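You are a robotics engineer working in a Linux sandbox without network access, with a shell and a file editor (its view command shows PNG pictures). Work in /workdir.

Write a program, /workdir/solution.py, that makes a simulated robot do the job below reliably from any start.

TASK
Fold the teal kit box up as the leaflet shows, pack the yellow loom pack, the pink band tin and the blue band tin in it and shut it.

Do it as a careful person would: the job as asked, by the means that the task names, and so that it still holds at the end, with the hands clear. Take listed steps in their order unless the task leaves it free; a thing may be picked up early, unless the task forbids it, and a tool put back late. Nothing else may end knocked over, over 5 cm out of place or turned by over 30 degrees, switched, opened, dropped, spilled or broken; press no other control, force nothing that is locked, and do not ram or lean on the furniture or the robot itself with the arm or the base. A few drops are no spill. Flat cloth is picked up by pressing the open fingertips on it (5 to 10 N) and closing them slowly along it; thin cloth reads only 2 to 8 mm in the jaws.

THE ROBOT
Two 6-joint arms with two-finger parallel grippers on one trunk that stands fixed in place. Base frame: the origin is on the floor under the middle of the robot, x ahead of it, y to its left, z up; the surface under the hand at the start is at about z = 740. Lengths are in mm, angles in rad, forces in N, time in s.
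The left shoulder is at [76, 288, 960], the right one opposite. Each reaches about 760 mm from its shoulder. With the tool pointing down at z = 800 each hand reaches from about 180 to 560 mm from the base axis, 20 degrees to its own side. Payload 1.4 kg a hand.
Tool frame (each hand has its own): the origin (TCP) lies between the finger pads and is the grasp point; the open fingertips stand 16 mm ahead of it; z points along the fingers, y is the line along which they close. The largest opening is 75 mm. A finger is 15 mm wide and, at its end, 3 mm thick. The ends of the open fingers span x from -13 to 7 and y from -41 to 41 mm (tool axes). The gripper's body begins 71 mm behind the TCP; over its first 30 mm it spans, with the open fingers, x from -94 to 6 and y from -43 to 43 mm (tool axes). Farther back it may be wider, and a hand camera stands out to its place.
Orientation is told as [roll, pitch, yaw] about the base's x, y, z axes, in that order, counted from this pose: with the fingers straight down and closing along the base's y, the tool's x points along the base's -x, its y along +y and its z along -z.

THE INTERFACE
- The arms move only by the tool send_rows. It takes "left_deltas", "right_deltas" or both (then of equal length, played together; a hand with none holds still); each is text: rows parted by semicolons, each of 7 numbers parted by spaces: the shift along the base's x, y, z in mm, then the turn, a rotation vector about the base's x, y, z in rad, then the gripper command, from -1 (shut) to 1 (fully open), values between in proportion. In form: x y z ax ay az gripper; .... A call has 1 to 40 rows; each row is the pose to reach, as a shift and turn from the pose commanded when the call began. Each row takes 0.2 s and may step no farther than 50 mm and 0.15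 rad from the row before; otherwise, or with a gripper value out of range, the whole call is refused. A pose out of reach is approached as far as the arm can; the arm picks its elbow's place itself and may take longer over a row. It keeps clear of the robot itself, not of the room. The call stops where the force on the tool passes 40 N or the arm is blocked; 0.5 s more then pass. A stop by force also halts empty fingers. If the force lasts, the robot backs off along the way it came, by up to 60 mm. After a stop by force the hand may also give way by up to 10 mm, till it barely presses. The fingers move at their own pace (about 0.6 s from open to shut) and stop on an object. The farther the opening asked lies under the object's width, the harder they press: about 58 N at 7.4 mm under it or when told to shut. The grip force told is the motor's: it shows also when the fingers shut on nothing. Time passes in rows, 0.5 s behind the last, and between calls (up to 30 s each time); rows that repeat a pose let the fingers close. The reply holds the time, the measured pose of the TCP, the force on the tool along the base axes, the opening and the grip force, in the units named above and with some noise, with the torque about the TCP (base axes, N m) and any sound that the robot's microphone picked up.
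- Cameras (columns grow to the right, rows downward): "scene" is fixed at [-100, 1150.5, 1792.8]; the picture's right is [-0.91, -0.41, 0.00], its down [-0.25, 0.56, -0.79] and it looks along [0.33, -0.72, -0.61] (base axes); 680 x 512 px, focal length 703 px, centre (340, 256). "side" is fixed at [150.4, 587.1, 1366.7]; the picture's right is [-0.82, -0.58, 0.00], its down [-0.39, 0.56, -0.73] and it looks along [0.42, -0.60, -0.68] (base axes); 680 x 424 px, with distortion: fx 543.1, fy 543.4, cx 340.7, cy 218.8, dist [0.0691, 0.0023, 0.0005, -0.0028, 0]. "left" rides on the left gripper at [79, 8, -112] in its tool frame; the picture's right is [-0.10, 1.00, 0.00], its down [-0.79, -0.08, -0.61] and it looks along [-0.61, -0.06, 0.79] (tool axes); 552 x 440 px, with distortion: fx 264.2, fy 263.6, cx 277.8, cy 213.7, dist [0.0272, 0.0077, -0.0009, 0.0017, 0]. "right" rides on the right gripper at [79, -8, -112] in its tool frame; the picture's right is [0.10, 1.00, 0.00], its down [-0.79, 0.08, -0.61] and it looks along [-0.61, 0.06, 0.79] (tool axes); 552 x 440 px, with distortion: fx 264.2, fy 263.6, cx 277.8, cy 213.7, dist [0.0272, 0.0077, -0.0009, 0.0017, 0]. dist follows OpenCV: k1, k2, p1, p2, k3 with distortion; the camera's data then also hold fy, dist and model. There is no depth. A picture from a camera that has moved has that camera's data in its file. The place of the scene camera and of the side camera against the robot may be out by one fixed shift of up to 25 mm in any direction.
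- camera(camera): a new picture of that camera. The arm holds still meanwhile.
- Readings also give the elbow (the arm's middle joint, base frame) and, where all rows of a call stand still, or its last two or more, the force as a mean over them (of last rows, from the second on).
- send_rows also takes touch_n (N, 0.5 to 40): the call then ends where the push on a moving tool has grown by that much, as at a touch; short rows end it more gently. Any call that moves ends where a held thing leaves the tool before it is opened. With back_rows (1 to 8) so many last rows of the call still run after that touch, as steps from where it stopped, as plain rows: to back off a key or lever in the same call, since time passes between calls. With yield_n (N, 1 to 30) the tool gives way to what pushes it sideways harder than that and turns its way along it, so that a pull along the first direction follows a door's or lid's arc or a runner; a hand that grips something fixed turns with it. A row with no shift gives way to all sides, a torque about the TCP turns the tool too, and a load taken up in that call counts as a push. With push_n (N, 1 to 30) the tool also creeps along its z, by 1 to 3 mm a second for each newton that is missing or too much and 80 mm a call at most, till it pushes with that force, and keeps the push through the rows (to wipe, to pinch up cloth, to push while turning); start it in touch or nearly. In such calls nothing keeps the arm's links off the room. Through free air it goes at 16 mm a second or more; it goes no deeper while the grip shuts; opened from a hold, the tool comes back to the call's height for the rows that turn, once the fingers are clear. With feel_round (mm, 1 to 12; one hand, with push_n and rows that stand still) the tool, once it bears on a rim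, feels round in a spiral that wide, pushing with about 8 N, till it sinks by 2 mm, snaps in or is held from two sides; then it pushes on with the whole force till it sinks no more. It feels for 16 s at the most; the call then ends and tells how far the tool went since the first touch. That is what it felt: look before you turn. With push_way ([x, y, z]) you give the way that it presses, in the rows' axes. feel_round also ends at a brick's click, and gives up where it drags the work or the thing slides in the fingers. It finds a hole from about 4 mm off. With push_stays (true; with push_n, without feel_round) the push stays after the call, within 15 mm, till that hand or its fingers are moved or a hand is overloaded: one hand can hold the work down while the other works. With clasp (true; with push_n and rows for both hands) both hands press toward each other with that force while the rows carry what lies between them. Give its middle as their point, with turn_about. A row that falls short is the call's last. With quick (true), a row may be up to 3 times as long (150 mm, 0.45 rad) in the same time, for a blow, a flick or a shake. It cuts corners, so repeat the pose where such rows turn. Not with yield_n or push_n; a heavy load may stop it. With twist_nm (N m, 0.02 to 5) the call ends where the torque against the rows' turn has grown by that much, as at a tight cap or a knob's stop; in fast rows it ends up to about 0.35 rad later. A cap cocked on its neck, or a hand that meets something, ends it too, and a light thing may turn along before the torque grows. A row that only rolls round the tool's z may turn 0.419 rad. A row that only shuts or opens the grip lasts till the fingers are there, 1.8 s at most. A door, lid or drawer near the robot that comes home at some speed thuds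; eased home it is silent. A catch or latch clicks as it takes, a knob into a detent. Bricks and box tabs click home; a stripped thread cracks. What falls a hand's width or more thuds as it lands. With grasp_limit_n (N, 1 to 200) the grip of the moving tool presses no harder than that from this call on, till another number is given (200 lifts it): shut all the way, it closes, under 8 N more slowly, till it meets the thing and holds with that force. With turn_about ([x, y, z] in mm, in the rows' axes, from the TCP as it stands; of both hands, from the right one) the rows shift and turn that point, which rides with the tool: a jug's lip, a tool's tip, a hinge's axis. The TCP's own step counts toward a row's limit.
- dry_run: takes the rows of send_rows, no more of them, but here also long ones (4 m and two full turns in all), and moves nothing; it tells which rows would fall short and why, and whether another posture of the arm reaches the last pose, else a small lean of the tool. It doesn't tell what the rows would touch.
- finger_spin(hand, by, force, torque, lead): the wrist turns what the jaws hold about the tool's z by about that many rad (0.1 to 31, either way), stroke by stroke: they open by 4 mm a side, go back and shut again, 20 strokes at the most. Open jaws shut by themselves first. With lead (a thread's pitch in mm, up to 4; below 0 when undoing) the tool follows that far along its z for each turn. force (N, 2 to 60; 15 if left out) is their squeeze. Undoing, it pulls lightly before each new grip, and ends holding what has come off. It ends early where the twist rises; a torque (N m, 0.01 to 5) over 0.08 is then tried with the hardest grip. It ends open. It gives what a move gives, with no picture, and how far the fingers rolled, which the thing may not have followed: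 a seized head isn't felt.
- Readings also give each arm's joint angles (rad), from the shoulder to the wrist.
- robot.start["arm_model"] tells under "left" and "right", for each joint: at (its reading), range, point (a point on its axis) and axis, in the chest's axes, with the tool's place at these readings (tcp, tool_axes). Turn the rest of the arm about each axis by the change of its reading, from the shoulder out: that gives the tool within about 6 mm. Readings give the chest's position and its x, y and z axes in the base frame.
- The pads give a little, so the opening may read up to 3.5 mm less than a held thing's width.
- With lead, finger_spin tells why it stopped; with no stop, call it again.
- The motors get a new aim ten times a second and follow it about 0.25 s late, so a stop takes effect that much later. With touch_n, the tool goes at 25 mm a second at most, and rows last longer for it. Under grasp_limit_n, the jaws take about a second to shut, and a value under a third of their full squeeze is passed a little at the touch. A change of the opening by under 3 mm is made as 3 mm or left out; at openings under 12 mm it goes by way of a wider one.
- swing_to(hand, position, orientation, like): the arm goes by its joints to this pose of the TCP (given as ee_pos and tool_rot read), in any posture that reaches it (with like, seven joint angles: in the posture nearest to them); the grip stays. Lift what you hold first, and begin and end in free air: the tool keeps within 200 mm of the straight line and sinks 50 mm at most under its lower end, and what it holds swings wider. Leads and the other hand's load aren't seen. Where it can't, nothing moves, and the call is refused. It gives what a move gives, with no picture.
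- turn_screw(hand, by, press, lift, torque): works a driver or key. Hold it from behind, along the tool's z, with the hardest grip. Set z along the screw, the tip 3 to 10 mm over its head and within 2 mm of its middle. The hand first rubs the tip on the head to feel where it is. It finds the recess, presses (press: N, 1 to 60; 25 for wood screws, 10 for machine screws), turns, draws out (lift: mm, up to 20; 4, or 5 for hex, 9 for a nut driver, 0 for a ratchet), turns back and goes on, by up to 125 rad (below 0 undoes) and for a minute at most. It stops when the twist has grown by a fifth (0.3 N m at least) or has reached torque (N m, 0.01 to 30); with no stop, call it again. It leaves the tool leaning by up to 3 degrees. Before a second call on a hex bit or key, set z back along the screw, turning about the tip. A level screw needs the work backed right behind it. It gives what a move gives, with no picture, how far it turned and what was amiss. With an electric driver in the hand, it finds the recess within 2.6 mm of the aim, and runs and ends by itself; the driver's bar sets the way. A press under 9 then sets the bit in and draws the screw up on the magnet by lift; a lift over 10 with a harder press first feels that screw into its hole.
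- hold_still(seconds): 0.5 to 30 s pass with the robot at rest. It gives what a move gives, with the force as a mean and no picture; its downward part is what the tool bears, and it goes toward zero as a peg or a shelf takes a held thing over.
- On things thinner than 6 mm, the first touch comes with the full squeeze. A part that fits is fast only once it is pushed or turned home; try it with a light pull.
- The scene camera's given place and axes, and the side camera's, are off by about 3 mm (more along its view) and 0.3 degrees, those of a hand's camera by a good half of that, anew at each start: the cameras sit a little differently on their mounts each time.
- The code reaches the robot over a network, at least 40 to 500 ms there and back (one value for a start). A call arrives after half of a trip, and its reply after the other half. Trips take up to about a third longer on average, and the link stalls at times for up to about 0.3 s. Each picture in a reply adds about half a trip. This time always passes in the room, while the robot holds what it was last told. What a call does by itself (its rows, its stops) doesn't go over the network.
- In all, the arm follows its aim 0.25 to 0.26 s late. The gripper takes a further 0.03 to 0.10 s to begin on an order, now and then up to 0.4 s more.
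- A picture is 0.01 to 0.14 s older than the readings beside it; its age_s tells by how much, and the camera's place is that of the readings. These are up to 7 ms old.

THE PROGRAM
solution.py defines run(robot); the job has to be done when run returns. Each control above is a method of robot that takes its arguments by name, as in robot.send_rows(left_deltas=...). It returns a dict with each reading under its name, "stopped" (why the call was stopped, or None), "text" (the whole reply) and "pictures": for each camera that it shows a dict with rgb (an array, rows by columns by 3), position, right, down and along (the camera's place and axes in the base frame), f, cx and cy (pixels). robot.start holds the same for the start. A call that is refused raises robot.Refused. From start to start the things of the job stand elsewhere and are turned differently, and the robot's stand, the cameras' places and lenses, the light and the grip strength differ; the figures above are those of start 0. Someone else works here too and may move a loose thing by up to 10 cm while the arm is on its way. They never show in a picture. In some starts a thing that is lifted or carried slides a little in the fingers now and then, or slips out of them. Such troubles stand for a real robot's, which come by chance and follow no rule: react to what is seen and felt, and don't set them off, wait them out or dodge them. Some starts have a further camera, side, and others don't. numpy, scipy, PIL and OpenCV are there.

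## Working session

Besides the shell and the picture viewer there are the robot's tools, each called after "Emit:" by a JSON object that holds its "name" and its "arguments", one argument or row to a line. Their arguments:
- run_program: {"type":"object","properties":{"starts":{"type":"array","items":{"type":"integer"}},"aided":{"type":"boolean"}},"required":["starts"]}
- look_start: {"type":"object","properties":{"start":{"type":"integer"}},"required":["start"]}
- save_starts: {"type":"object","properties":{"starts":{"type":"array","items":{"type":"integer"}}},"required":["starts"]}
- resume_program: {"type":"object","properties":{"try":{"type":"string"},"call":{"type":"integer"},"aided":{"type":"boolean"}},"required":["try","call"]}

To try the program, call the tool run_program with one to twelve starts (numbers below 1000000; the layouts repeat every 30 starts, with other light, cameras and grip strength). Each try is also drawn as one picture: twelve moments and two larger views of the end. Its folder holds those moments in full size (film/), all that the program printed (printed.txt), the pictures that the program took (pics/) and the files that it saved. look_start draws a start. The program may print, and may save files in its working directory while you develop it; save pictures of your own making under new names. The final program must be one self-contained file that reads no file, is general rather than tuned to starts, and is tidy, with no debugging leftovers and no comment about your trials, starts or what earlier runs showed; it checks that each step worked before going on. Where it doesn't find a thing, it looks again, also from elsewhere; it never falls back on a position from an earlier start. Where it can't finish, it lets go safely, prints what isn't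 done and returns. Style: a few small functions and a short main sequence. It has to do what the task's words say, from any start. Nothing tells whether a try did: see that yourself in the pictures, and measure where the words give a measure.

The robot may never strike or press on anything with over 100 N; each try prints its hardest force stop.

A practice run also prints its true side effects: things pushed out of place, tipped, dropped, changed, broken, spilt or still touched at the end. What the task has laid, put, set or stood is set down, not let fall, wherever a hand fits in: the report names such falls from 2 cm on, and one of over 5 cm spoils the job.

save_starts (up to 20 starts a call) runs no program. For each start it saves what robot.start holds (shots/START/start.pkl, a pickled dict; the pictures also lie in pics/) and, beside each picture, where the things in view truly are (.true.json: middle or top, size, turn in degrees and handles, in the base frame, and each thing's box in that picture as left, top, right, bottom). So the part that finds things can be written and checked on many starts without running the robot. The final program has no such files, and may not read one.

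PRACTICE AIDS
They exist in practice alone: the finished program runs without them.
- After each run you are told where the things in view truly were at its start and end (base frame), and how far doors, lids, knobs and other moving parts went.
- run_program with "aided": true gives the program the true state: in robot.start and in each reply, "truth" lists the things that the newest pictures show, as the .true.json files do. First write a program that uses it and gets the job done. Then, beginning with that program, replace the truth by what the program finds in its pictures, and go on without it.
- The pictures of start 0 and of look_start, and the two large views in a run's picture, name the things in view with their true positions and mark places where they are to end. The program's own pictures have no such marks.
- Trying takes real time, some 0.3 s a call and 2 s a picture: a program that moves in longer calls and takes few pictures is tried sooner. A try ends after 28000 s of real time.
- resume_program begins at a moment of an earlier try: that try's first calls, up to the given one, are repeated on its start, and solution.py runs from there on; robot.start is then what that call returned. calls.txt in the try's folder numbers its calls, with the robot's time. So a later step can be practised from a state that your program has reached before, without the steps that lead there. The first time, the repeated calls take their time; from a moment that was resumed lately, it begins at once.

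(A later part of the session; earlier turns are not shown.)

```bash
cd /workdir; cat dev/steps.py
```

```text
from rig1 import *
HN={-1:'left',1:'right'}
def ry(a): return mk(rv([0,np.radians(a),0]),[0,0,0])
def park(s): return P(s*230,-20,170,s*30,10,s*15)
def lean(s,x,y,z,pitch=38,yaw=85): return P(x,y,z,s*yaw,pitch,0)
def grip(w): return w/37.5-1
def setup(g):
    g.play({HN[s]:g.path(HN[s],[P(s*260,0,190,s*20,0,0)],40) for s in HN})
    for s in HN:
        g.calibrate(HN[s],[P(s*40,40,130,0,10,0),P(s*90,20,100,s*60,25,0),P(s*60,-10,80,s*10,10,s*35)]);g.go(HN[s],park(s),mm=40)
def both(g,fn,mm=25,hold=1,F=None,**o):
    p={HN[s]:g.path(HN[s],fn(s) if isinstance(fn(s),list) else [fn(s)],mm) for s in HN};n=max(map(len,p.values()))
    p={h:[v[int(np.ceil((k+1)*len(v)/n))-1] for k in range(n)]+[v[-1]]*hold for h,v in p.items()}
    return g.play(p,forces=None if F is None else {h:[g.F[h]+(np.array(F)-g.F[h])*(k+1)/n for k in range(n)] for h in p},**o)
def low(T,w=0): return -min((T[:3,:3]@[x,y,0])[2] for x in(-5,6) for y in(-3-w/2,3+w/2))
def touch(g,h,z=1.5):
    if getattr(type(g.robot),'fake',0): return
    T=g.aim[h].copy();T[2,3]=z+low(T)-3;g.go(h,T,mm=4,F=[0,0,-3],hold=2);e=g.now(h)[2,3]-z-low(T);g.dz[h]+=e;T=T.copy();T[2,3]+=3;g.aim[h]=T;print(h,'dz',g.dz[h].round(1))
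def drag(g,B):
    D=inv(g.B)@B;g.g={h:-1 for h in H};R=lambda s:(D@lean(s,0,0,0,25,60))[:3,:3]
    at=lambda s,z,M=np.eye(4):mk(R(s),(M@[s*110,0,z+1.5+low(mk(R(s),0)),1])[:3])
    both(g,lambda s:at(s,40),35);both(g,lambda s:at(s,8))
    for h in H: touch(g,h)
    both(g,lambda s:at(s,0),4,0,[0,0,-4])
    e={s:(g.now(HN[s])[:3,3]-at(s,0)[:3,3])*[1,1,0] for s in HN}
    for s in HN: v=at(s,0,D)[:3,3]-at(s,0)[:3,3];g.F[HN[s]]=g.F[HN[s]]+v/np.linalg.norm(v)*1.2
    both(g,lambda s:sh(*e[s])@at(s,0,D),10)
    for s in HN: g.say(HN[s],'drag')
    both(g,lambda s:sh(0,0,8)@g.now(HN[s]),4,0,[0,0,0]);both(g,lambda s:[sh(0,0,60)@g.aim[HN[s]],D@park(s)],35);g.see('scene')
    g.rebase(B if getattr(type(g.robot),'fake',0) else None)
def hold(g,s,x,y,**k):
    h=HN[s];z=1.5+low(lean(s,0,0,0,**k));g.go(h,lean(s,x,y,90,**k),g=-1,mm=35);g.go(h,lean(s,x,y,z+6,**k));g.say(h)
    g.go(h,lean(s,x,y,z,**k),F=[0,0,-3],mm=4,hold=1);g.go(h,F=[0,0,-14]);g.say(h,'hold')
def unhold(g,s):
    h=HN[s];g.go(h,F=[0,0,0],hold=0);g.go(h,g.shifted(h,[0,0,90]),park(s),mm=35)
def edge(g,h,p,n,w=75):
    """p(u,z): pose with the pad u outside the edge and z over the table; n: outward way"""
    F=lambda f,z:np.r_[-f*np.array(n,float),z]
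    g.go(h,p(8,70),g=grip(w),mm=35)
    for k in range(2):
        g.go(h,p(6,8),F=[0,0,0])
        if k==0: g.say(h)
        g.land(h,p(0,-1)[2,3],[0,0,-1.5]);z=g.aim[h][2,3]-p(0,0)[2,3]
        g.go(h,p(0,z),F=F(4,-1.5),mm=3,hold=1);g.say(h,f'edge z{z:.1f}');g.go(h,F=F(4,0),hold=0)
        if k==0: g.go(h,p(-.5,z+8),F=F(4,.3),mm=5,hold=0);g.go(h,p(11,z+8),F=[0,0,0],hold=0)
    g.go(h,p(-.5,z+9),F=F(4,.3),mm=6,hold=0)
    return z
def rx(a): return mk(rv([np.radians(a),0,0]),[0,0,0])
def back(g,s=-1,pitch=10,top=170,psi=55):
    h=HN[s];R=P(0,0,0,0,pitch,s*3);p=lambda u,z:sh(s*(118.5+u),160,z+6*np.sin(np.radians(pitch)))@R@sh(0,s*37.5)
    z=edge(g,h,p,(s,0))
    g.go(h,*[p(41*np.cos(a)-41,z+41*np.sin(a)) for a in(.5,.8,1.05)],F=[-s,0,0],mm=8);g.see(h)
    g.go(h,p(-5,20),F=[0,0,0],mm=8);G=P(s*77.2,160,12,0,pitch,0);g.go(h,G);g.go(h,g=-1,hold=3);g.say(h,'wing');g.see(h)
    def at(th):
        ps=psi*np.sin(min(th,170)/170*np.pi/2);t=np.radians(th);return sh(0,51+50*np.cos(t),.75+50*np.sin(t))@rx(ps)@sh(0,-101,-.75)@G
    g.go(h,*[at(t) for t in range(15,91,15)],mm=10);g.say(h,'up');g.see('scene')
    g.go(h,*[at(t) for t in np.linspace(105,top,6)],mm=10);g.say(h,'over');g.see('scene',h)
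    end=lambda th,ps:sh(0,51+50*np.cos(np.radians(th)),.75+50*np.sin(np.radians(th)))@rx(ps)@sh(0,-101,-.75)@G
    g.go(h,*[end(th,ps) for th,ps in zip(np.linspace(top,92,6),np.linspace(psi,40,6))],mm=10);g.go(h,g=0,hold=2);g.go(h,g.aim[h]@sh(0,0,-60));g.see('scene',h)
def front(g,s=-1):
    h=HN[s];x=s*50;R=P(0,0,0,s*90,10,-s*3);p=lambda u,z:sh(x,-101.2-u,z+1)@R@sh(0,-s*37.5)
    z=edge(g,h,p,(0,-1))
    g.go(h,*[p(50*np.cos(a)-50,z+50*np.sin(a)) for a in(.5,.8,1.05)],p(-48,42),F=[0,.5,0],mm=8);g.see(h)
    g.go(h,p(-20,35),p(5,30),F=[0,0,0],mm=8);g.go(h,g.shifted(h,[0,0,35]))
    c=lambda y,z:P(x,y,z,s*90,20,0);g.go(h,c(-110,70),g=-1);g.go(h,c(-105,22));g.see(h)
    A=[c(-80,28),c(-60,34),c(-42,34),c(-28,26),c(-20,14)]
    g.go(h,*A,mm=8);g.go(h,c(-19,5),F=[0,0,-4],hold=1);g.say(h,'flat');g.see('scene',h)
    g.go(h,A[-1],F=[0,0,0],hold=0);g.go(h,*A[-2:0:-1],c(-70,36),mm=10);g.go(h,c(-75,90));g.see(h,'scene')
def ear(g,s,t):
    h=HN[s];p=lambda x,y,z=18:lean(s,s*x,t*y,z)
    g.go(h,p(135,72,90),g=-1,mm=35);g.go(h,p(118,70));g.settle(h)
    A=[p(83.3+30*np.cos(a)+8*np.sin(a),51-30*np.sin(a)+5*np.cos(a)) for a in np.radians([0,30,60,90,120,150,180])]
    g.go(h,*A,mm=10);g.say(h,'ear');g.see(h,'scene')
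    g.go(h,*A[-2:2:-1],p(108,25),mm=10);g.see(h);g.go(h,p(125,25,90))

def rz(a): return mk(rv([0,0,np.radians(a)]),[0,0,0])
def keys(g,h,K,mm=12,hold=1,**o):
    """K: list of (pose, width or None, force or None)"""
    Ts=[];W=[];F=[];A=g.aim[h];w=(g.g[h]+1)*37.5;f=g.F[h]
    for k in K:
        T,w2,f2=(list(k)+[None,None])[:3] if isinstance(k,tuple) else (k,None,None)
        w2=w if w2 is None else w2;f2=f if f2 is None else np.array(f2,float)
        n=max(len(interp(A,T,mm,.1)),int(abs(w2-w)/13)+1,int(np.linalg.norm(f2-f)/2.6)+1);d=lg(T[:3,:3]@A[:3,:3].T)
        for j in range(1,n+1):
            Ts.append(mk(rv(d*j/n)@A[:3,:3],A[:3,3]+(T[:3,3]-A[:3,3])*j/n));W.append(grip(w+(w2-w)*j/n));F.append(f+(f2-f)*j/n)
        A,w,f=T,w2,f2
    return g.play({h:Ts+[Ts[-1]]*hold},grips={h:W},forces={h:F},**o)
def Wb(th): return sh(0,51,.75)@rx(th)
def Wf(th): return sh(0,-51,.75)@rx(-th)
def Eb(s,th,ph): return Wb(th)@sh(s*83.3)@ry(-s*ph)
def Ef(s,th,ph): return Wf(th)@sh(s*83.3)@ry(-s*ph)
O=[0,0,0]
def lift_edge(g,h,s,x,y,L,w=55,pitch=8,f=3.5,top=80,N=2):
    """friction lift of a flap whose edge is at s*x, hinge L further in"""
    R=P(0,0,0,0,pitch,s*3);z0=low(R);p=lambda u,z,w=w:sh(s*(x+u),y,z+z0)@R@sh(0,s*w/2);F=lambda f,z:[-s*f,0,z]
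    keys(g,h,[(p(9,50),w,O)],30,0);keys(g,h,[p(8,8)],12,0)
    for i in range(N):
        g.play({h:[p(7,4),p(7,0),p(7,-2),p(7,-2)]},forces={h:[F(0,0),F(0,-1),F(0,-1.5)]});z=g.now(h)[2,3]-p(0,0)[2,3]
        g.play({h:[p(4,z),p(0,z),p(0,z),p(0,z),p(0,z),p(-1,z+10)]},forces={h:[F(1,-1),F(2,-1),F(2.5,-1),F(2.5,-1),F(f,-.5),F(f,0)]})
        if i<N-1: keys(g,h,[(p(10,z+10),None,O)],6,0)
    print('table z',round(z,1))
    keys(g,h,[(p(L*np.cos(a)-L,z+L*np.sin(a)),None,F(f*np.cos(a)**3,0)) for a in np.radians(np.arange(25,top+1,14))],12)
    return p,z
def lift_edge(g,h,name,s,x,y,L,w=55,pitch=8,f=3.2):
    R=P(0,0,0,0,pitch,s*3);z0=low(R);p=lambda u,z,w=w:sh(s*(x+u),y,z+z0)@R@sh(0,s*w/2);F=lambda f,z:[-s*f,0,z]
    arc=lambda z,dz:p(np.sqrt(L*L-dz*dz)-L,z+dz);fake=getattr(type(g.robot),'fake',0)
    keys(g,h,[(p(10,50),w,O)],30,0);a=0;out=[]
    for i in range(5):
        g.play({h:[p(10,12),p(8,4),p(7,0),p(7,-2),p(7,-2)]},forces={h:[F(0,0),F(0,0),F(0,-1),F(0,-1.5)]});z=g.now(h)[2,3]-p(0,0)[2,3]
        g.play({h:[p(4,z),p(0,z),p(0,z),p(0,z),p(0,z),arc(z,8),arc(z,15),arc(z,21)]},forces={h:[F(1,-1),F(2,-1),F(2.5,-1),F(2.5,-1),F(f,-.5),F(f,0)]})
        if a>5 or fake and i: break
        g.snap(h);out.append(g.A.get(name))
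        keys(g,h,[(p(10,z+21),None,O)],6,0);g.snap(h);a=g.A.get(name) or 0;out.append(a)
    keys(g,h,[arc(z,27),(arc(z,32),None,F(2,0)),(p(-L+12,z+34),None,O),(p(-L+5,z+30),None,O)],7,0);g.snap(h)
    print(name,round(z,1),out,g.A.get(name))
    return p,z
def hold(g,s,x,y,pitch=45,yaw=80,f=12,roll=0):
    h=HN[s];c=lambda z:sh(x,y,z)@rx(roll)@lean(s,0,0,0,pitch,yaw);z=1.5+low(c(0))
    keys(g,h,[(c(95),0,O)],35,0);keys(g,h,[c(z+10)],20,0);keys(g,h,[(c(z),None,[0,0,-3])],4,1);keys(g,h,[(c(z),None,[0,0,-f])]);g.say(h,'hold')
def unhold(g,s):
    h=HN[s];keys(g,h,[(g.aim[h],None,O),g.shifted(h,[0,0,85]),lean(s,s*200,-20,130,25,50)],30,0)
def front(g,s=-1):
    h=HN[s];c=lambda y,z,r:sh(s*45,y,z)@rx(r)@lean(s,0,0,0,15,85)
    keys(g,h,[(c(-115,80,10),0,O)],30,0);keys(g,h,[c(-112,10,15)],20);g.see(h)
    keys(g,h,[c(-100,9,15),c(-90,19,15),c(-77,28,15),c(-55,32,10),c(-35,29,5),c(-24,20,0),c(-19,9,0),(c(-18,5,0),None,[0,0,-3])],8);g.say(h,'flat');g.see('scene')
    keys(g,h,[(c(-20,14,0),None,O),c(-30,26,0),c(-45,32,5),c(-68,33,10),c(-75,80,10)],10);g.see(h,'scene')
def ear(g,s,t):
    h=HN[s];p=lambda x,y,z=16:sh(s*x,t*y,z)@rx(12)@lean(s,0,0,0,38,80)
    keys(g,h,[(p(160,75,75),0,O)],30,0);keys(g,h,[p(118,72)],20);g.see(h)
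    A=[p(83.3+30*np.cos(a)+6*np.sin(a),53-30*np.sin(a)+5*np.cos(a)) for a in np.radians([0,30,60,90,120,145,165])]
    keys(g,h,A,10);g.say(h,'ear');g.see(h,'scene')
    keys(g,h,A[-2:2:-1]+[p(112,25),p(150,25,50)],10);g.see(h)
def front(g,s=-1,w=36):
    h=HN[s];c=lambda y,z,r:sh(s*40,y,z)@rx(r)@lean(s,0,0,0,20,90)@sh(0,-s*w/2)
    keys(g,h,[(c(-112,70,15),w,O)],30,0);keys(g,h,[c(-108,6,18)],20);g.see(h)
    keys(g,h,[c(-97,6,18),c(-91,14,18),c(-80,22,18),c(-68,26,18)],6);g.say(h);g.see(h)
    keys(g,h,[c(-50,29,15),c(-35,28,10),c(-24,20,6),c(-18,10,5),(c(-17,5,5),None,[0,0,-4])],8);g.say(h,'flat');g.see('scene',h)
    keys(g,h,[(c(-20,14,5),None,O),c(-30,26,5),c(-45,32,5),c(-68,33,8),c(-70,80,8)],10);g.see(h,'scene')
def ear(g,s,t,th=90):
    h=HN[s];k=np.cos(np.radians(th))
    p=lambda x,y,r,z=16,pt=48:sh(s*x,t*(y+z*k),z)@rx(t*r)@lean(s,0,0,0,pt,72)
    keys(g,h,[(p(170,75+20*k,-5,70),0,O)],30,0);keys(g,h,[p(118,75+20*k,-5)],20);g.see(h)
    A=[p(118,55,0),p(116,36,8),p(105,24,12),p(86,20,14),p(68,22,16),p(55,30,16),p(50,39,16)]
    keys(g,h,A,10);g.say(h,'ear');g.see(h,'scene')
    keys(g,h,A[-2:2:-1]+[p(112,22,12),p(150,22,10,50)],10);g.see(h)
def front(g,s=-1,w=36):
    h=HN[s];c=lambda y,z,r:sh(s*30,y,z)@rx(r)@lean(s,0,0,0,20,90)@sh(0,-s*w/2)
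    keys(g,h,[(c(-112,70,15),w,O)],30,0);keys(g,h,[c(-108,6,18)],20)
    e=lambda t,o=14:c(-51-50*np.cos(np.radians(t))+o*.3,50*np.sin(np.radians(t))-o*.95,18)
    keys(g,h,[(e(24),None,[0,1,0]),(e(35),None,[0,1.5,0]),e(48)],6);g.say(h);g.see(h)
    keys(g,h,[e(60),e(72)],6);g.say(h);g.see(h)
    keys(g,h,[(c(-51,33,12),None,[0,1,0])],6);g.say(h);g.see(h)
    keys(g,h,[(c(-34,29,10),None,[0,1.5,-1])],6);g.say(h);g.see(h)
    keys(g,h,[c(-24,20,6),c(-18,10,5),(c(-17,5,5),None,[0,.5,-4])],8);g.say(h,'flat');g.see('scene',h)
    keys(g,h,[(c(-20,14,5),None,O),c(-30,26,5),c(-45,32,5),c(-68,33,8),c(-70,80,8)],10);g.see(h,'scene')
def stroke(g,h,p,n,f=3.0):
    """land outside the edge, push; returns the felt edge place (u,z)"""
    F=lambda f,z:np.r_[-f*np.array(n,float),z]
    g.play({h:[p(12,12),p(9,4),p(8,0),p(8,-2),p(8,-2)]},forces={h:[F(0,0),F(0,0),F(0,-1),F(0,-1.5)]});z=g.now(h)[2,3]-p(0,0)[2,3]
    g.play({h:[p(4,z),p(0,z),p(-3,z),p(-3,z),p(-3,z)]},forces={h:[F(1,-1.5),F(2,-1.5),F(f,-1.5)]})
    d=g.now(h)[:3,3]-p(0,0)[:3,3];return d[:2]@n,d[2]
def flap(g,s,y=22,w=55,pitch=15):
    h=HN[s];R=P(0,0,0,0,pitch,s*3);z0=low(R);p=lambda u,z:sh(s*(189+u),y,z+z0)@R@sh(0,s*w/2);F=lambda f,z:[-s*f,0,z];nm=h+' outer wall'
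    keys(g,h,[(p(12,70),w,O)],30,0);fake=getattr(type(g.robot),'fake',0)
    for i in range(3):
        u,z=stroke(g,h,p,(s,0));print('edge',round(u,1),round(z,1))
        if i==2 or i and (fake or a>2): break
        keys(g,h,[(p(u,z),None,F(3,0)),(p(u-.5,z+8),None,F(2.5,0)),(p(u-1,z+16),None,F(1.5,0)),(p(u-3,z+24),None,F(1,0))],8,0);g.see(h)
        keys(g,h,[(p(12,z+24),None,O)],6,0);g.see(h);a=g.A.get(nm,0)*2+g.A.get(h+' wall top',0)+g.A.get(h+' inner wall',0)
    e=lambda a,b,o=3:p(52*np.cos(np.radians(a))+51*np.cos(np.radians(a+b))-103,52*np.sin(np.radians(a))+51*np.sin(np.radians(a+b))-o)
    keys(g,h,[(p(u,z),None,F(2.5,0)),(e(5,7),None,F(1.5,0)),e(10,14),e(20,28),(e(30,42),None,F(1,0))],9);g.say(h);g.see(h)
    keys(g,h,[e(40,52),(e(42,50,22),None,O),p(-100,64),p(-116,62)],9);g.say(h);g.see(h,'scene')
    keys(g,h,[p(-70,66),p(-40,80),p(-35,115)],12);g.see(h,'scene')
def roll(g,s,w=40,pitch=25):
    h=HN[s];I=lambda x,z,r,w=w:sh(s*x,0,z)@ry(s*r)@P(0,0,0,0,pitch,0)@sh(0,-s*w/2)
    keys(g,h,[(I(185,125,20),w,O),I(180,64,28)],25);g.see(h)
    keys(g,h,[I(120,64,28),I(70,63,28)],12);g.say(h);g.see(h,'scene')
    keys(g,h,[I(50,58,28)],8);g.say(h);g.see(h)
    keys(g,h,[I(48,45,22),I(49,32,14)],8);g.say(h);g.see(h,'scene')
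    keys(g,h,[(I(58,20,6,30),30),(I(70,14,0,19),19)],6);g.say(h);g.see(h)
    keys(g,h,[(I(83.5,14,0,0),0)],6,hold=3);g.say(h);g.see(h,'scene')
    keys(g,h,[(g.aim[h],25),g.shifted(h,[0,0,80])],15);g.see(h,'scene')
def flap(g,s,y=22,w=55,pitch=15):
    h=HN[s];R=P(0,0,0,0,pitch,s*3);z0=low(R);p=lambda u,z:sh(s*(189+u),y,z+z0)@R@sh(0,s*w/2);F=lambda f,z:[-s*f,0,z];nm=h+' outer wall'
    keys(g,h,[(p(12,70),w,O)],30,0);fake=getattr(type(g.robot),'fake',0)
    for i in range(4):
        u,z=stroke(g,h,p,(s,0));print('edge',round(u,1),round(z,1))
        e=lambda a,b,o=0:p(u+52*np.cos(np.radians(a))+51*np.cos(np.radians(a+b))-103,z+52*np.sin(np.radians(a))+51*np.sin(np.radians(a+b))-o)
        keys(g,h,[(p(u,z),None,F(3,0)),(e(3,3),None,F(2.7,0)),(e(6,7),None,F(2,0)),(e(9,12),None,F(1.5,0)),(e(15,22,2),None,F(1.2,0))],8,0);g.see(h)
        if fake or g.A.get(nm,0)>5: break
        keys(g,h,[(p(12,z+40),None,O)],10,0)
    keys(g,h,[e(22,32,4),(e(30,42,6),None,F(1,0))],9);g.say(h);g.see(h)
    keys(g,h,[e(40,52,8),(e(42,50,22),None,O),p(-100,64),p(-116,62)],9);g.say(h);g.see(h,'scene')
    keys(g,h,[p(-70,66),p(-40,80),p(-35,115)],12);g.see(h,'scene')
def chain(a,b,r):
    e=lambda t:np.array([np.cos(np.radians(t)),np.sin(np.radians(t))]);return np.array([85.7,.75])+50*e(a)+4.7*e(a+b/2)+r*e(a+b)
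def roll(g,s,w=40,pitch=25):
    h=HN[s];I=lambda x,z,r,w=w:sh(s*x,0,z)@ry(s*r)@P(0,0,0,0,pitch,0)@sh(0,-s*w/2)
    keys(g,h,[(I(215,80,25),0,O)],25,0);J=lambda x,z,r:I(x,z,r,0)
    keys(g,h,[J(205,9,35),J(182,9,35)],20);g.see(h)
    E=lambda a,b:chain(a,b,48.6)+[8,-20]
    keys(g,h,[J(*E(15,28),35),J(*E(25,38),33),J(*E(40,50),30)],10);g.say(h);g.see(h)
    keys(g,h,[(I(*chain(52,58,30)+[3,0],28,20),20),(I(*chain(62,68,30)+[2,1],28),w),I(*chain(75,90,30)+[0,2],28)],10);g.say(h);g.see(h,'scene')
    keys(g,h,[I(52,56,28)],8);g.say(h);g.see(h)
    keys(g,h,[I(50,45,22),I(51,32,14)],8);g.say(h);g.see(h,'scene')
    keys(g,h,[(I(58,20,6,30),30),(I(70,14,0,19),19)],6);g.say(h);g.see(h)
    keys(g,h,[(I(83.5,14,0,0),0)],6,hold=3);g.say(h);g.see(h,'scene')
    keys(g,h,[(g.aim[h],25),g.shifted(h,[0,0,80])],15);g.see(h,'scene')
def roll(g,s,w=44,pitch=25):
    h=HN[s];I=lambda x,z,r,w=w:sh(s*x,0,z)@ry(s*r)@P(0,0,0,0,pitch,0)@sh(0,-s*w/2)
    J=lambda x,z,r,w=60:I(x,z,r,-w)
    keys(g,h,[(J(205,60,30),60,O)],25,0)
    keys(g,h,[J(195,9,40),J(170,9,40)],20);g.see(h)
    c=lambda a,b:chain(a,b,24)
    keys(g,h,[J(160,24,40),J(*c(25,35),38),J(*c(40,50),35)],10);g.say(h);g.see(h)
    keys(g,h,[J(*c(50,65),33),J(*c(55,88),30),J(*c(53,110),25)],10);g.say(h);g.see(h)
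    keys(g,h,[(I(*c(53,112),20,0),0),(I(*c(53,112),15),w)],10);g.say(h);g.see(h,'scene')
    keys(g,h,[I(*c(66,110),28),I(*c(78,115),28)],10);g.say(h);g.see(h,'scene')
    keys(g,h,[I(54,42,22),I(54,32,14)],8);g.say(h);g.see(h,'scene')
    keys(g,h,[(I(60,22,6,30),30),(I(70,16,0,19),19)],6);g.say(h);g.see(h)
    keys(g,h,[(I(83.5,14,0,0),0)],6,hold=3);g.say(h);g.see(h,'scene')
    keys(g,h,[(g.aim[h],25),g.shifted(h,[0,0,80])],15);g.see(h,'scene')
def raise_side(g,s,pitch=25):
    h=HN[s];J=lambda x,z,r,w=50:sh(s*x,0,z)@ry(s*r)@P(0,0,0,0,pitch,0)@sh(0,s*w/2)
    keys(g,h,[(J(205,60,30),50,O)],25,0)
    keys(g,h,[J(195,9,40),J(170,9,40)],20)
    c=lambda a,b,w=0:J(*chain(a,b,24),90-a-b,w)
    keys(g,h,[J(160,24,40),c(22,32,50),(c(28,32),0)],10,2);g.say(h);g.see(h)
    keys(g,h,[c(50,30),c(75,25),c(95,12)],12);g.say(h);g.see(h,'scene')
    keys(g,h,[c(70,35),c(55,50)],12);g.say(h);g.see(h)
    keys(g,h,[c(50,40),(c(50,30),30),c(50,30)@sh(0,0,-40)],12);g.see(h)
def roll(g,s,w=34,pitch=25):
    h=HN[s];I=lambda x,z,r,w=w:sh(s*x,0,z)@ry(s*r)@P(0,0,0,0,pitch,0)@sh(0,-s*w/2)
    c=lambda a,b:chain(a,b,27)
    keys(g,h,[(I(165,110,20),w,O),I(160,64,28)],20);g.see(h)
    keys(g,h,[I(130,64,28),I(*c(60,55),28),I(*c(72,80),28)],10);g.say(h);g.see(h)
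    keys(g,h,[I(*c(84,100),28)],10);g.say(h);g.see(h,'scene')
    keys(g,h,[I(57,42,22),I(57,32,14)],8);g.say(h);g.see(h,'scene')
    keys(g,h,[(I(62,22,6,28),28),(I(70,16,0,19),19)],6);g.say(h);g.see(h)
    keys(g,h,[(I(83.5,14,0,0),0)],6,hold=3);g.say(h);g.see(h,'scene')
    keys(g,h,[(g.aim[h],25),g.shifted(h,[0,0,80])],15);g.see(h,'scene')
def curl(g,s,pitch=25):
    h=HN[s];J=lambda x,z,r,w=60:sh(s*x,0,z)@ry(s*r)@P(0,0,0,0,pitch,0)@sh(0,s*w/2)
    keys(g,h,[(J(205,60,30),60,O)],25,0)
    keys(g,h,[J(195,9,40),J(170,9,40)],20,0)
    c=lambda a,b:chain(a,b,24)
    keys(g,h,[J(160,24,40),J(*c(25,35),38),J(*c(33,65),35),J(*c(28,100),33)],10);g.say(h);g.see(h)
    keys(g,h,[J(*c(18,130),30),J(*c(14,155),30)],10);g.say(h);g.see(h)
    keys(g,h,[J(*c(18,130),30),J(*c(22,100),33),J(*c(22,70),35),J(165,45,35,75)],10);g.see(h)
def roll(g,s,pitch=25):
    h=HN[s];J=lambda x,z,r,w=75:(sh(s*x,0,z)@ry(s*r)@P(0,0,0,0,pitch,0)@sh(0,s*w/2),w)
    c=lambda a,r=38:(86.5+r*np.cos(np.radians(a))+2*np.sin(np.radians(a)),r*np.sin(np.radians(a))-2*np.cos(np.radians(a)))
    keys(g,h,[J(160,45,40),J(150,8,45),J(130,8,45)],12);g.say(h);g.see(h)
    keys(g,h,[J(*c(35),45),J(*c(55),42),J(*c(75),38),J(*c(92),35)],10);g.say(h);g.see(h,'scene')
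    keys(g,h,[J(*c(92),35,42),J(*c(92,32),20,40)],8);g.say(h);g.see(h)
    keys(g,h,[J(*c(92,28),8,36),J(*c(92,22),2,28)],8);g.say(h);g.see(h)
    keys(g,h,[J(*c(92,16),0,16)],6);g.say(h);g.see(h)
    keys(g,h,[J(83.5,14,0,0)],6,hold=3);g.say(h);g.see(h,'scene')
    keys(g,h,[(g.aim[h],25),g.shifted(h,[0,0,80])],15);g.see(h,'scene')
def curl(g,s,pitch=25):
    h=HN[s];J=lambda x,z,r,w=60:sh(s*x,0,z)@ry(s*r)@P(0,0,0,0,pitch,0)@sh(0,s*w/2);F=lambda f,z:[-s*f,0,z]
    keys(g,h,[(J(205,60,30),60,O),J(195,9,40),J(170,9,40)],20,0)
    c=lambda a,b:chain(a,b,24)
    keys(g,h,[J(160,24,40),(J(*c(25,35),38),None,F(.7,0)),J(*c(33,65),35),(J(*c(28,100),33),None,F(1.2,-.3)),(J(*c(15,130),30),None,F(1,-1.5)),(J(*c(8,160),25),None,F(0,-3.5))],10);g.say(h);g.see(h)
    keys(g,h,[(J(*c(15,130),30),None,O),J(*c(18,100),33),J(*c(18,70),35),J(165,45,35,75)],10,0);g.see(h)
def roll(g,s,pitch=25):
    h=HN[s];J=lambda x,z,r,w=75,f=0,fz=0:(sh(s*x,0,z)@ry(s*r)@P(0,0,0,0,pitch,0)@sh(0,s*w/2),w,[-s*f,0,fz])
    c=lambda a,r=38:(86.5+r*np.cos(np.radians(a))+2*np.sin(np.radians(a)),r*np.sin(np.radians(a))-2*np.cos(np.radians(a)))
    keys(g,h,[J(160,45,40),J(150,6,45),J(133,5,45),J(*c(25,42),45,75,.7,.7),J(*c(50),45,75,1.2,.7),J(*c(75),45,75,1.7),J(*c(92),45,75,2)],10);g.say(h);g.see(h,'scene')
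    keys(g,h,[J(*c(92),45,42,2),J(*c(92,34),25,40,2,-1)],8);g.say(h);g.see(h)
    keys(g,h,[J(*c(92,28),10,36,1.5,-2),J(*c(92,24),2,28,1,-2)],8);g.say(h);g.see(h)
    keys(g,h,[J(*c(92,18),0,16,0,-2)],6);g.say(h);g.see(h)
    keys(g,h,[J(83.5,14,0,0,0,-2)],6,hold=3);g.say(h);g.see(h,'scene')
    keys(g,h,[(g.aim[h],g.r[h+'_grip_width']+18,O),g.aim[h],g.shifted(h,[0,0,80])],15);g.see(h,'scene')
def front(g,s=-1,w=36,x=-10):
    h=HN[s];c=lambda y,z,r:sh(x,y,z)@rx(r)@lean(s,0,0,0,20,90)@sh(0,-s*w/2)
    keys(g,h,[(c(-112,70,15),w,O)],30,0);keys(g,h,[c(-108,6,18)],20,0)
    e=lambda t,o=13:c(-51-50*np.cos(np.radians(t))+o*.3,50*np.sin(np.radians(t))-o*.95,18)
    a=lambda t,r,l:c(-51-r*np.cos(np.radians(t)),r*np.sin(np.radians(t))+1,l)
    keys(g,h,[(e(24),None,[0,1,0]),(e(35),None,[0,1.5,0]),e(48),e(60),e(72),(a(90,38,15),None,[0,2,0])],7);g.say(h);g.see(h)
    keys(g,h,[(a(110,38,12),None,[0,2.5,-1]),(a(130,38,8),None,[0,2.5,-2.5])],7);g.say(h);g.see(h)
    keys(g,h,[(a(145,38,8),None,[0,2.5,-6])],7);g.say(h);g.see(h)
    keys(g,h,[(a(154,38,8),None,[0,2.5,-10])],7);g.say(h);g.see(h)
    keys(g,h,[(a(140,38,8),None,[0,1,-2]),(a(120,38,8),None,O),a(100,38,10),a(75,38,15),c(-66,80,15)],10);g.see(h,'scene')
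def ear(g,s,t,th=90):
    h=HN[s];k=np.cos(np.radians(th))
    p=lambda x,y,r,z=16,pt=48:sh(s*x,t*(y+z*k),z)@rx(t*r)@lean(s,0,0,0,pt,72)
    keys(g,h,[(p(170,95,-5,70),0,O)],30,0);keys(g,h,[p(112,90,-5)],20);g.see(h)
    A=[p(118,55,0),p(116,36,8),p(105,24,12),p(86,20,14),p(70,22,16),p(62,26,16)]
    keys(g,h,A,10);g.say(h,'ear');g.see(h)
    keys(g,h,A[-2:2:-1]+[p(112,22,12),p(150,22,10,50)],10);g.see(h)
def hold2(g,s,x,y,w=60,pitch=40,f=20):
    h=HN[s];c=lambda z:sh(x,y,z)@lean(s,0,0,0,pitch,90);z=1.5+low(c(0))
    keys(g,h,[(c(95),w,O),c(z+10)],25,0);keys(g,h,[(c(z),None,[0,0,-3]),(c(z),None,[0,0,-f])],4);g.say(h,'hold')
def slide(g,s,D):
    h=HN[s];keys(g,h,[(g.aim[h],None,[0,0,-8]),(D@g.aim[h],None,[0,-2,-8])],12,2);g.say(h,'slide');g.see('scene');g.rebase(g.B@D if getattr(type(g.robot),'fake',0) else None);keys(g,h,[(g.aim[h],None,[0,0,-20])])
def unhold(g,s):
    h=HN[s];keys(g,h,[(g.aim[h],None,O),g.shifted(h,[0,0,85])],30,0)
def will(g,skip='',**a):
    g.skip=skip.split()
    if getattr(type(g.robot),'fake',0): g.__dict__.setdefault('S',{}).update(a)
def hold2(g,s,x,y,w=60,pitch=40,f=20,roll=0):
    h=HN[s];c=lambda z:sh(x,y,z)@rx(roll)@lean(s,0,0,0,pitch,90);z=1.5+low(c(0));will(g,'floor row riw rwt low liw lwt')
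    keys(g,h,[(c(z+60)@sh(0,0,-40),w,O),c(z+10)],25,0);keys(g,h,[(c(z),None,[0,0,-3]),(c(z),None,[0,0,-f])],4);g.say(h,'hold')
def unhold(g,s):
    h=HN[s];will(g,'floor row riw rwt low liw lwt');keys(g,h,[(g.aim[h],None,O),g.shifted(h,[0,0,60])@sh(0,0,-40)],30,0)
def ear(g,s,t,phi=125):
    h=HN[s];n='lr'[s>0]+'fb'[t>0]+'e';will(g,n)
    p=lambda x,y,r,z=16,pt=45,yaw=72:sh(s*x,t*y,z)@rx(t*r)@lean(s,0,0,0,pt,yaw)
    keys(g,h,[(p(170,95,-5,60),0,O),p(118,92,-5)],25,0);g.see(h)
    A=[p(118,55,0),p(116,36,8),p(105,24,12),p(86,20,14),p(72,22,16),p(64,26,16)]
    keys(g,h,A,10);g.say(h,'ear');g.see(h)
    keys(g,h,A[-2:2:-1]+[p(112,22,12),p(150,22,10,50)],10);g.see(h);will(g,**{n:65})
def up(s,x,y,z,lean=20,yaw=90,roll=0): return sh(x,y,z)@rx(roll)@P(0,0,0,-s*yaw,-lean,0)
def hold2(g,s,x,y,w=60,pitch=25,f=20,roll=0):
    h=HN[s];c=lambda z:up(s,x,y,z,pitch,90,roll);z=1.5+low(c(0));will(g,'floor row riw rwt low liw lwt')
    keys(g,h,[(c(z+60)@sh(0,0,-30),w,O),c(z+10)],25,0);keys(g,h,[(c(z),None,[0,0,-3]),(c(z),None,[0,0,-f])],4);g.say(h,'hold')
def ear(g,s,t,phi=125):
    h=HN[s];n='lr'[s>0]+'fb'[t>0]+'e';will(g,n)
    p=lambda x,y,r,z=16:up(s,s*x,t*y,z,25,90,t*r+6)
    keys(g,h,[(p(170,95,-5,60),0,O),p(110,92,-5)],25,0);g.see(h)
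    A=[p(114,55,0),p(112,36,5),p(102,24,8),p(86,20,8),p(70,22,8),p(60,28,8),p(55,33,8)]
    keys(g,h,A,10);g.say(h,'ear');g.see(h)
    keys(g,h,A[-2:2:-1]+[p(112,18,8),p(150,15,5,50)],10);g.see(h);will(g,**{n:75})
def Q(x,y,z,yaw=0,lx=0,ly=0):
    """yaw 0: camera toward the front wall, yaw>0: toward +x; the hand's body leans toward +x by lx and +y by ly"""
    return mk(rv(np.radians([-ly,lx,0]))@P(0,0,0,yaw)[:3,:3],[x,y,z])
def hold2(g,s,x,y,w,yaw,lx,ly=0,f=20):
    h=HN[s];c=lambda z:Q(x,y,z,s*yaw,s*lx,ly);z=1.5+low(c(0),w);will(g,'floor row riw rwt low liw lwt')
    keys(g,h,[(c(z+60)@sh(0,0,-30),w,O),c(z+10)],25,0);keys(g,h,[(c(z),None,[0,0,-3]),(c(z),None,[0,0,-f])],4);g.say(h,'hold')
def ear(g,s,t,phi=125):
    h=HN[s];n='lr'[s>0]+'fb'[t>0]+'e';will(g,n)
    p=lambda x,y,r,z=16:Q(s*x,t*y,z,-s*80,s*25,-t*r-6)
    keys(g,h,[(p(170,95,-5,60),0,O),p(110,92,-5)],25,0);g.see(h)
    A=[p(114,55,0),p(112,36,5),p(102,24,8),p(86,20,8),p(70,22,8),p(60,28,8),p(55,33,8)]
    keys(g,h,A,10);g.say(h,'ear');g.see(h)
    keys(g,h,A[-2:2:-1]+[p(112,18,8),p(150,15,5,50)],10);g.see(h);will(g,**{n:75})
def ear(g,s,t,phi=125):
    h=HN[s];n='lr'[s>0]+'fb'[t>0]+'e';will(g,n)
    p=lambda x,y,r,z=16:Q(s*x,t*y,z,-s*80,s*27,(r-6) if t<0 else -8-r*2.2)
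    keys(g,h,[(p(170,95,-5,60),0,O),p(110,92,-5)],25,0);g.see(h)
    A=[p(114,55,0),p(112,36,5),p(102,24,8),p(86,20,8),p(70,22,8),p(60,28,8),p(55,33,8)]
    keys(g,h,A,10);g.say(h,'ear');g.see(h)
    keys(g,h,A[-2:2:-1]+[p(112,18,8),p(150,15,5,50)],10);g.see(h);will(g,**{n:75})
def ear(g,s,t,phi=125):
    h=HN[s];n='lr'[s>0]+'fb'[t>0]+'e';will(g,n)
    p=lambda x,y,r,z=16:Q(s*x,t*y,z,-s*80,s*30,-r)
    keys(g,h,[(p(170,95,0,60),0,O),p(116,95,-8)],25,0);g.see(h)
    A=[p(118,55,-8),p(116,36,0),p(104,22,10),p(86,18,14),p(70,22,16),p(61,28,18)]
    keys(g,h,A[:3],10);g.say(h,'ear');g.see(h)
    keys(g,h,A[3:],10);g.say(h,'ear');g.see(h)
    keys(g,h,A[-2:2:-1]+[p(112,18,8),p(150,15,5,50)],10);g.see(h);will(g,**{n:70})
def roll(g,s,o,pitch=35):
    h=HN[s];A=g.aim[o];I=lambda x,z,r,w=0,f=0,fz=0,y=0:(sh(s*x,y,z)@ry(s*r)@P(0,0,0,0,pitch,0)@sh(0,-s*w/2),w,[-s*f,0,fz])
    will(g,'low lwt liw row rwt riw')
    keys(g,h,[I(215,60,35),I(205,8,45)],25,0)
    keys(g,o,[(A,None,O),sh(-s*85,0,6)@ry(-s*5)@sh(s*85)@A],8);g.see(h)
    keys(g,h,[I(178,7,45)],10,0);g.see(h)
    keys(g,o,[A,(A,None,[0,0,-15])],8);g.see(h)
    c=lambda a,b,r=30:chain(a,b,r)
    keys(g,h,[I(165,25,45),I(*c(30,18),45,0,.5,.5),I(*c(50,28),42,0,1),I(*c(70,35),35,0,1.3)],12);g.say(h);g.see(h)
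    keys(g,h,[I(*c(88,45),30,20,1.5,-.5),I(*c(91,70),30,42,1,-1.5)],10);g.say(h);g.see(h)
    keys(g,h,[I(53,50,30,42,.5,-2)],10);g.say(h);g.see(h)
    keys(g,h,[I(55,35,20,36,0,-2)],8);g.say(h);g.see(h)
    keys(g,h,[I(66,24,10,22,0,-1.5)],8);g.say(h);g.see(h)
    keys(g,h,[I(76,18,0,13,0,-1)],6);g.say(h);g.see(h)
    keys(g,h,[I(83.5,18,0,0,0,-1)],6,hold=3);g.say(h);g.see(h,'scene')
    keys(g,h,[(g.aim[h],g.r[h+'_grip_width']+18,O),g.aim[h],g.shifted(h,[0,0,80])],15);g.see(h,'scene')
def ear(g,s,t,flat=True,wmin=6,ln=45):
    h=HN[s];n='lr'[s>0]+'fb'[t>0]+'e';will(g,n+' '+n[1]+'w')
    p=lambda x,y,w=0,z=22:(Q(s*x,t*(y+w/2),z,-s*90,s*ln,0),w)
    if flat: keys(g,h,[p(170,95,0,60),p(114,95),p(116,55),p(114,36),p(108,26)],12,0)
    else: keys(g,h,[p(150,26,45,50)],20,0)
    keys(g,h,[p(106,26,45),p(61,26,45)],10);g.see(h)
    keys(g,h,[p(61,51.5-wmin,wmin)],6,2);g.say(h,'ear');g.see(h)
    keys(g,h,[p(61,26,45),p(110,26,45),p(150,26,45,50)],12);g.see(h);will(g,**{n:88})
def roll(g,s,o,pitch=35):
    h=HN[s];A=g.aim[o];I=lambda x,z,r,w=0,f=0,fz=0,y=0:(sh(s*x,y,z)@ry(s*r)@P(0,0,0,0,pitch,0)@sh(0,-s*w/2),w,[-s*f,0,fz])
    J=lambda x,z,r,w=0,f=0,fz=0,y=0:(sh(s*x,y,z)@ry(s*r)@P(0,0,0,0,pitch,0)@sh(0,s*w/2),w,[-s*f,0,fz])
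    will(g,'low lwt liw row rwt riw fw lfe rfe')
    keys(g,h,[I(215,60,35),I(205,8,45)],25,0)
    keys(g,o,[(A,None,O),sh(-s*85,0,6)@ry(-s*5)@sh(s*85)@A],8);g.see(h)
    keys(g,h,[I(178,7,45)],10,0)
    keys(g,o,[A,(A,None,[0,0,-15])],8);g.see(h)
    c=lambda a,b,r=30:chain(a,b,r)
    keys(g,h,[I(165,25,45),I(*c(30,18),45,0,.5,.5),I(*c(50,28),42,0,1),I(*c(70,35),35,0,1.3)],12);g.say(h);g.see(h)
    keys(g,h,[I(*c(88,45),30,20,1.5,-.5),I(*c(91,70),30,42,1,-1.5),I(53,50,30,42,.5,-2),I(55,35,20,36,0,-2),I(64,24,8,24,0,-1.5)],10);g.say(h);g.see(h)
    keys(g,h,[J(87,22,-3,17,0,0),J(87,22,4,12,0,.5),J(86.5,22,12,0,0,.5)],6,2);g.say(h);g.see(h)
    keys(g,h,[J(84,22,0,0,0,-2)],6,2);g.say(h);g.see(h)
    keys(g,h,[J(84,22,-15,0,0,-4)],6,2);g.say(h);g.see(h)
    keys(g,h,[J(92,22,-15,24,0,0),J(94,22,0,24)],6,2);g.say(h);g.see(h)
def slide(g,s,D):
    h=HN[s];keys(g,h,[(g.aim[h],None,O),sh(0,0,3)@g.aim[h],sh(0,0,3)@D@g.aim[h],D@g.aim[h],(D@g.aim[h],None,[0,0,-15])],10,2);g.say(h,'slide');g.see(h);g.rebase(g.B@D if getattr(type(g.robot),'fake',0) else None)
```

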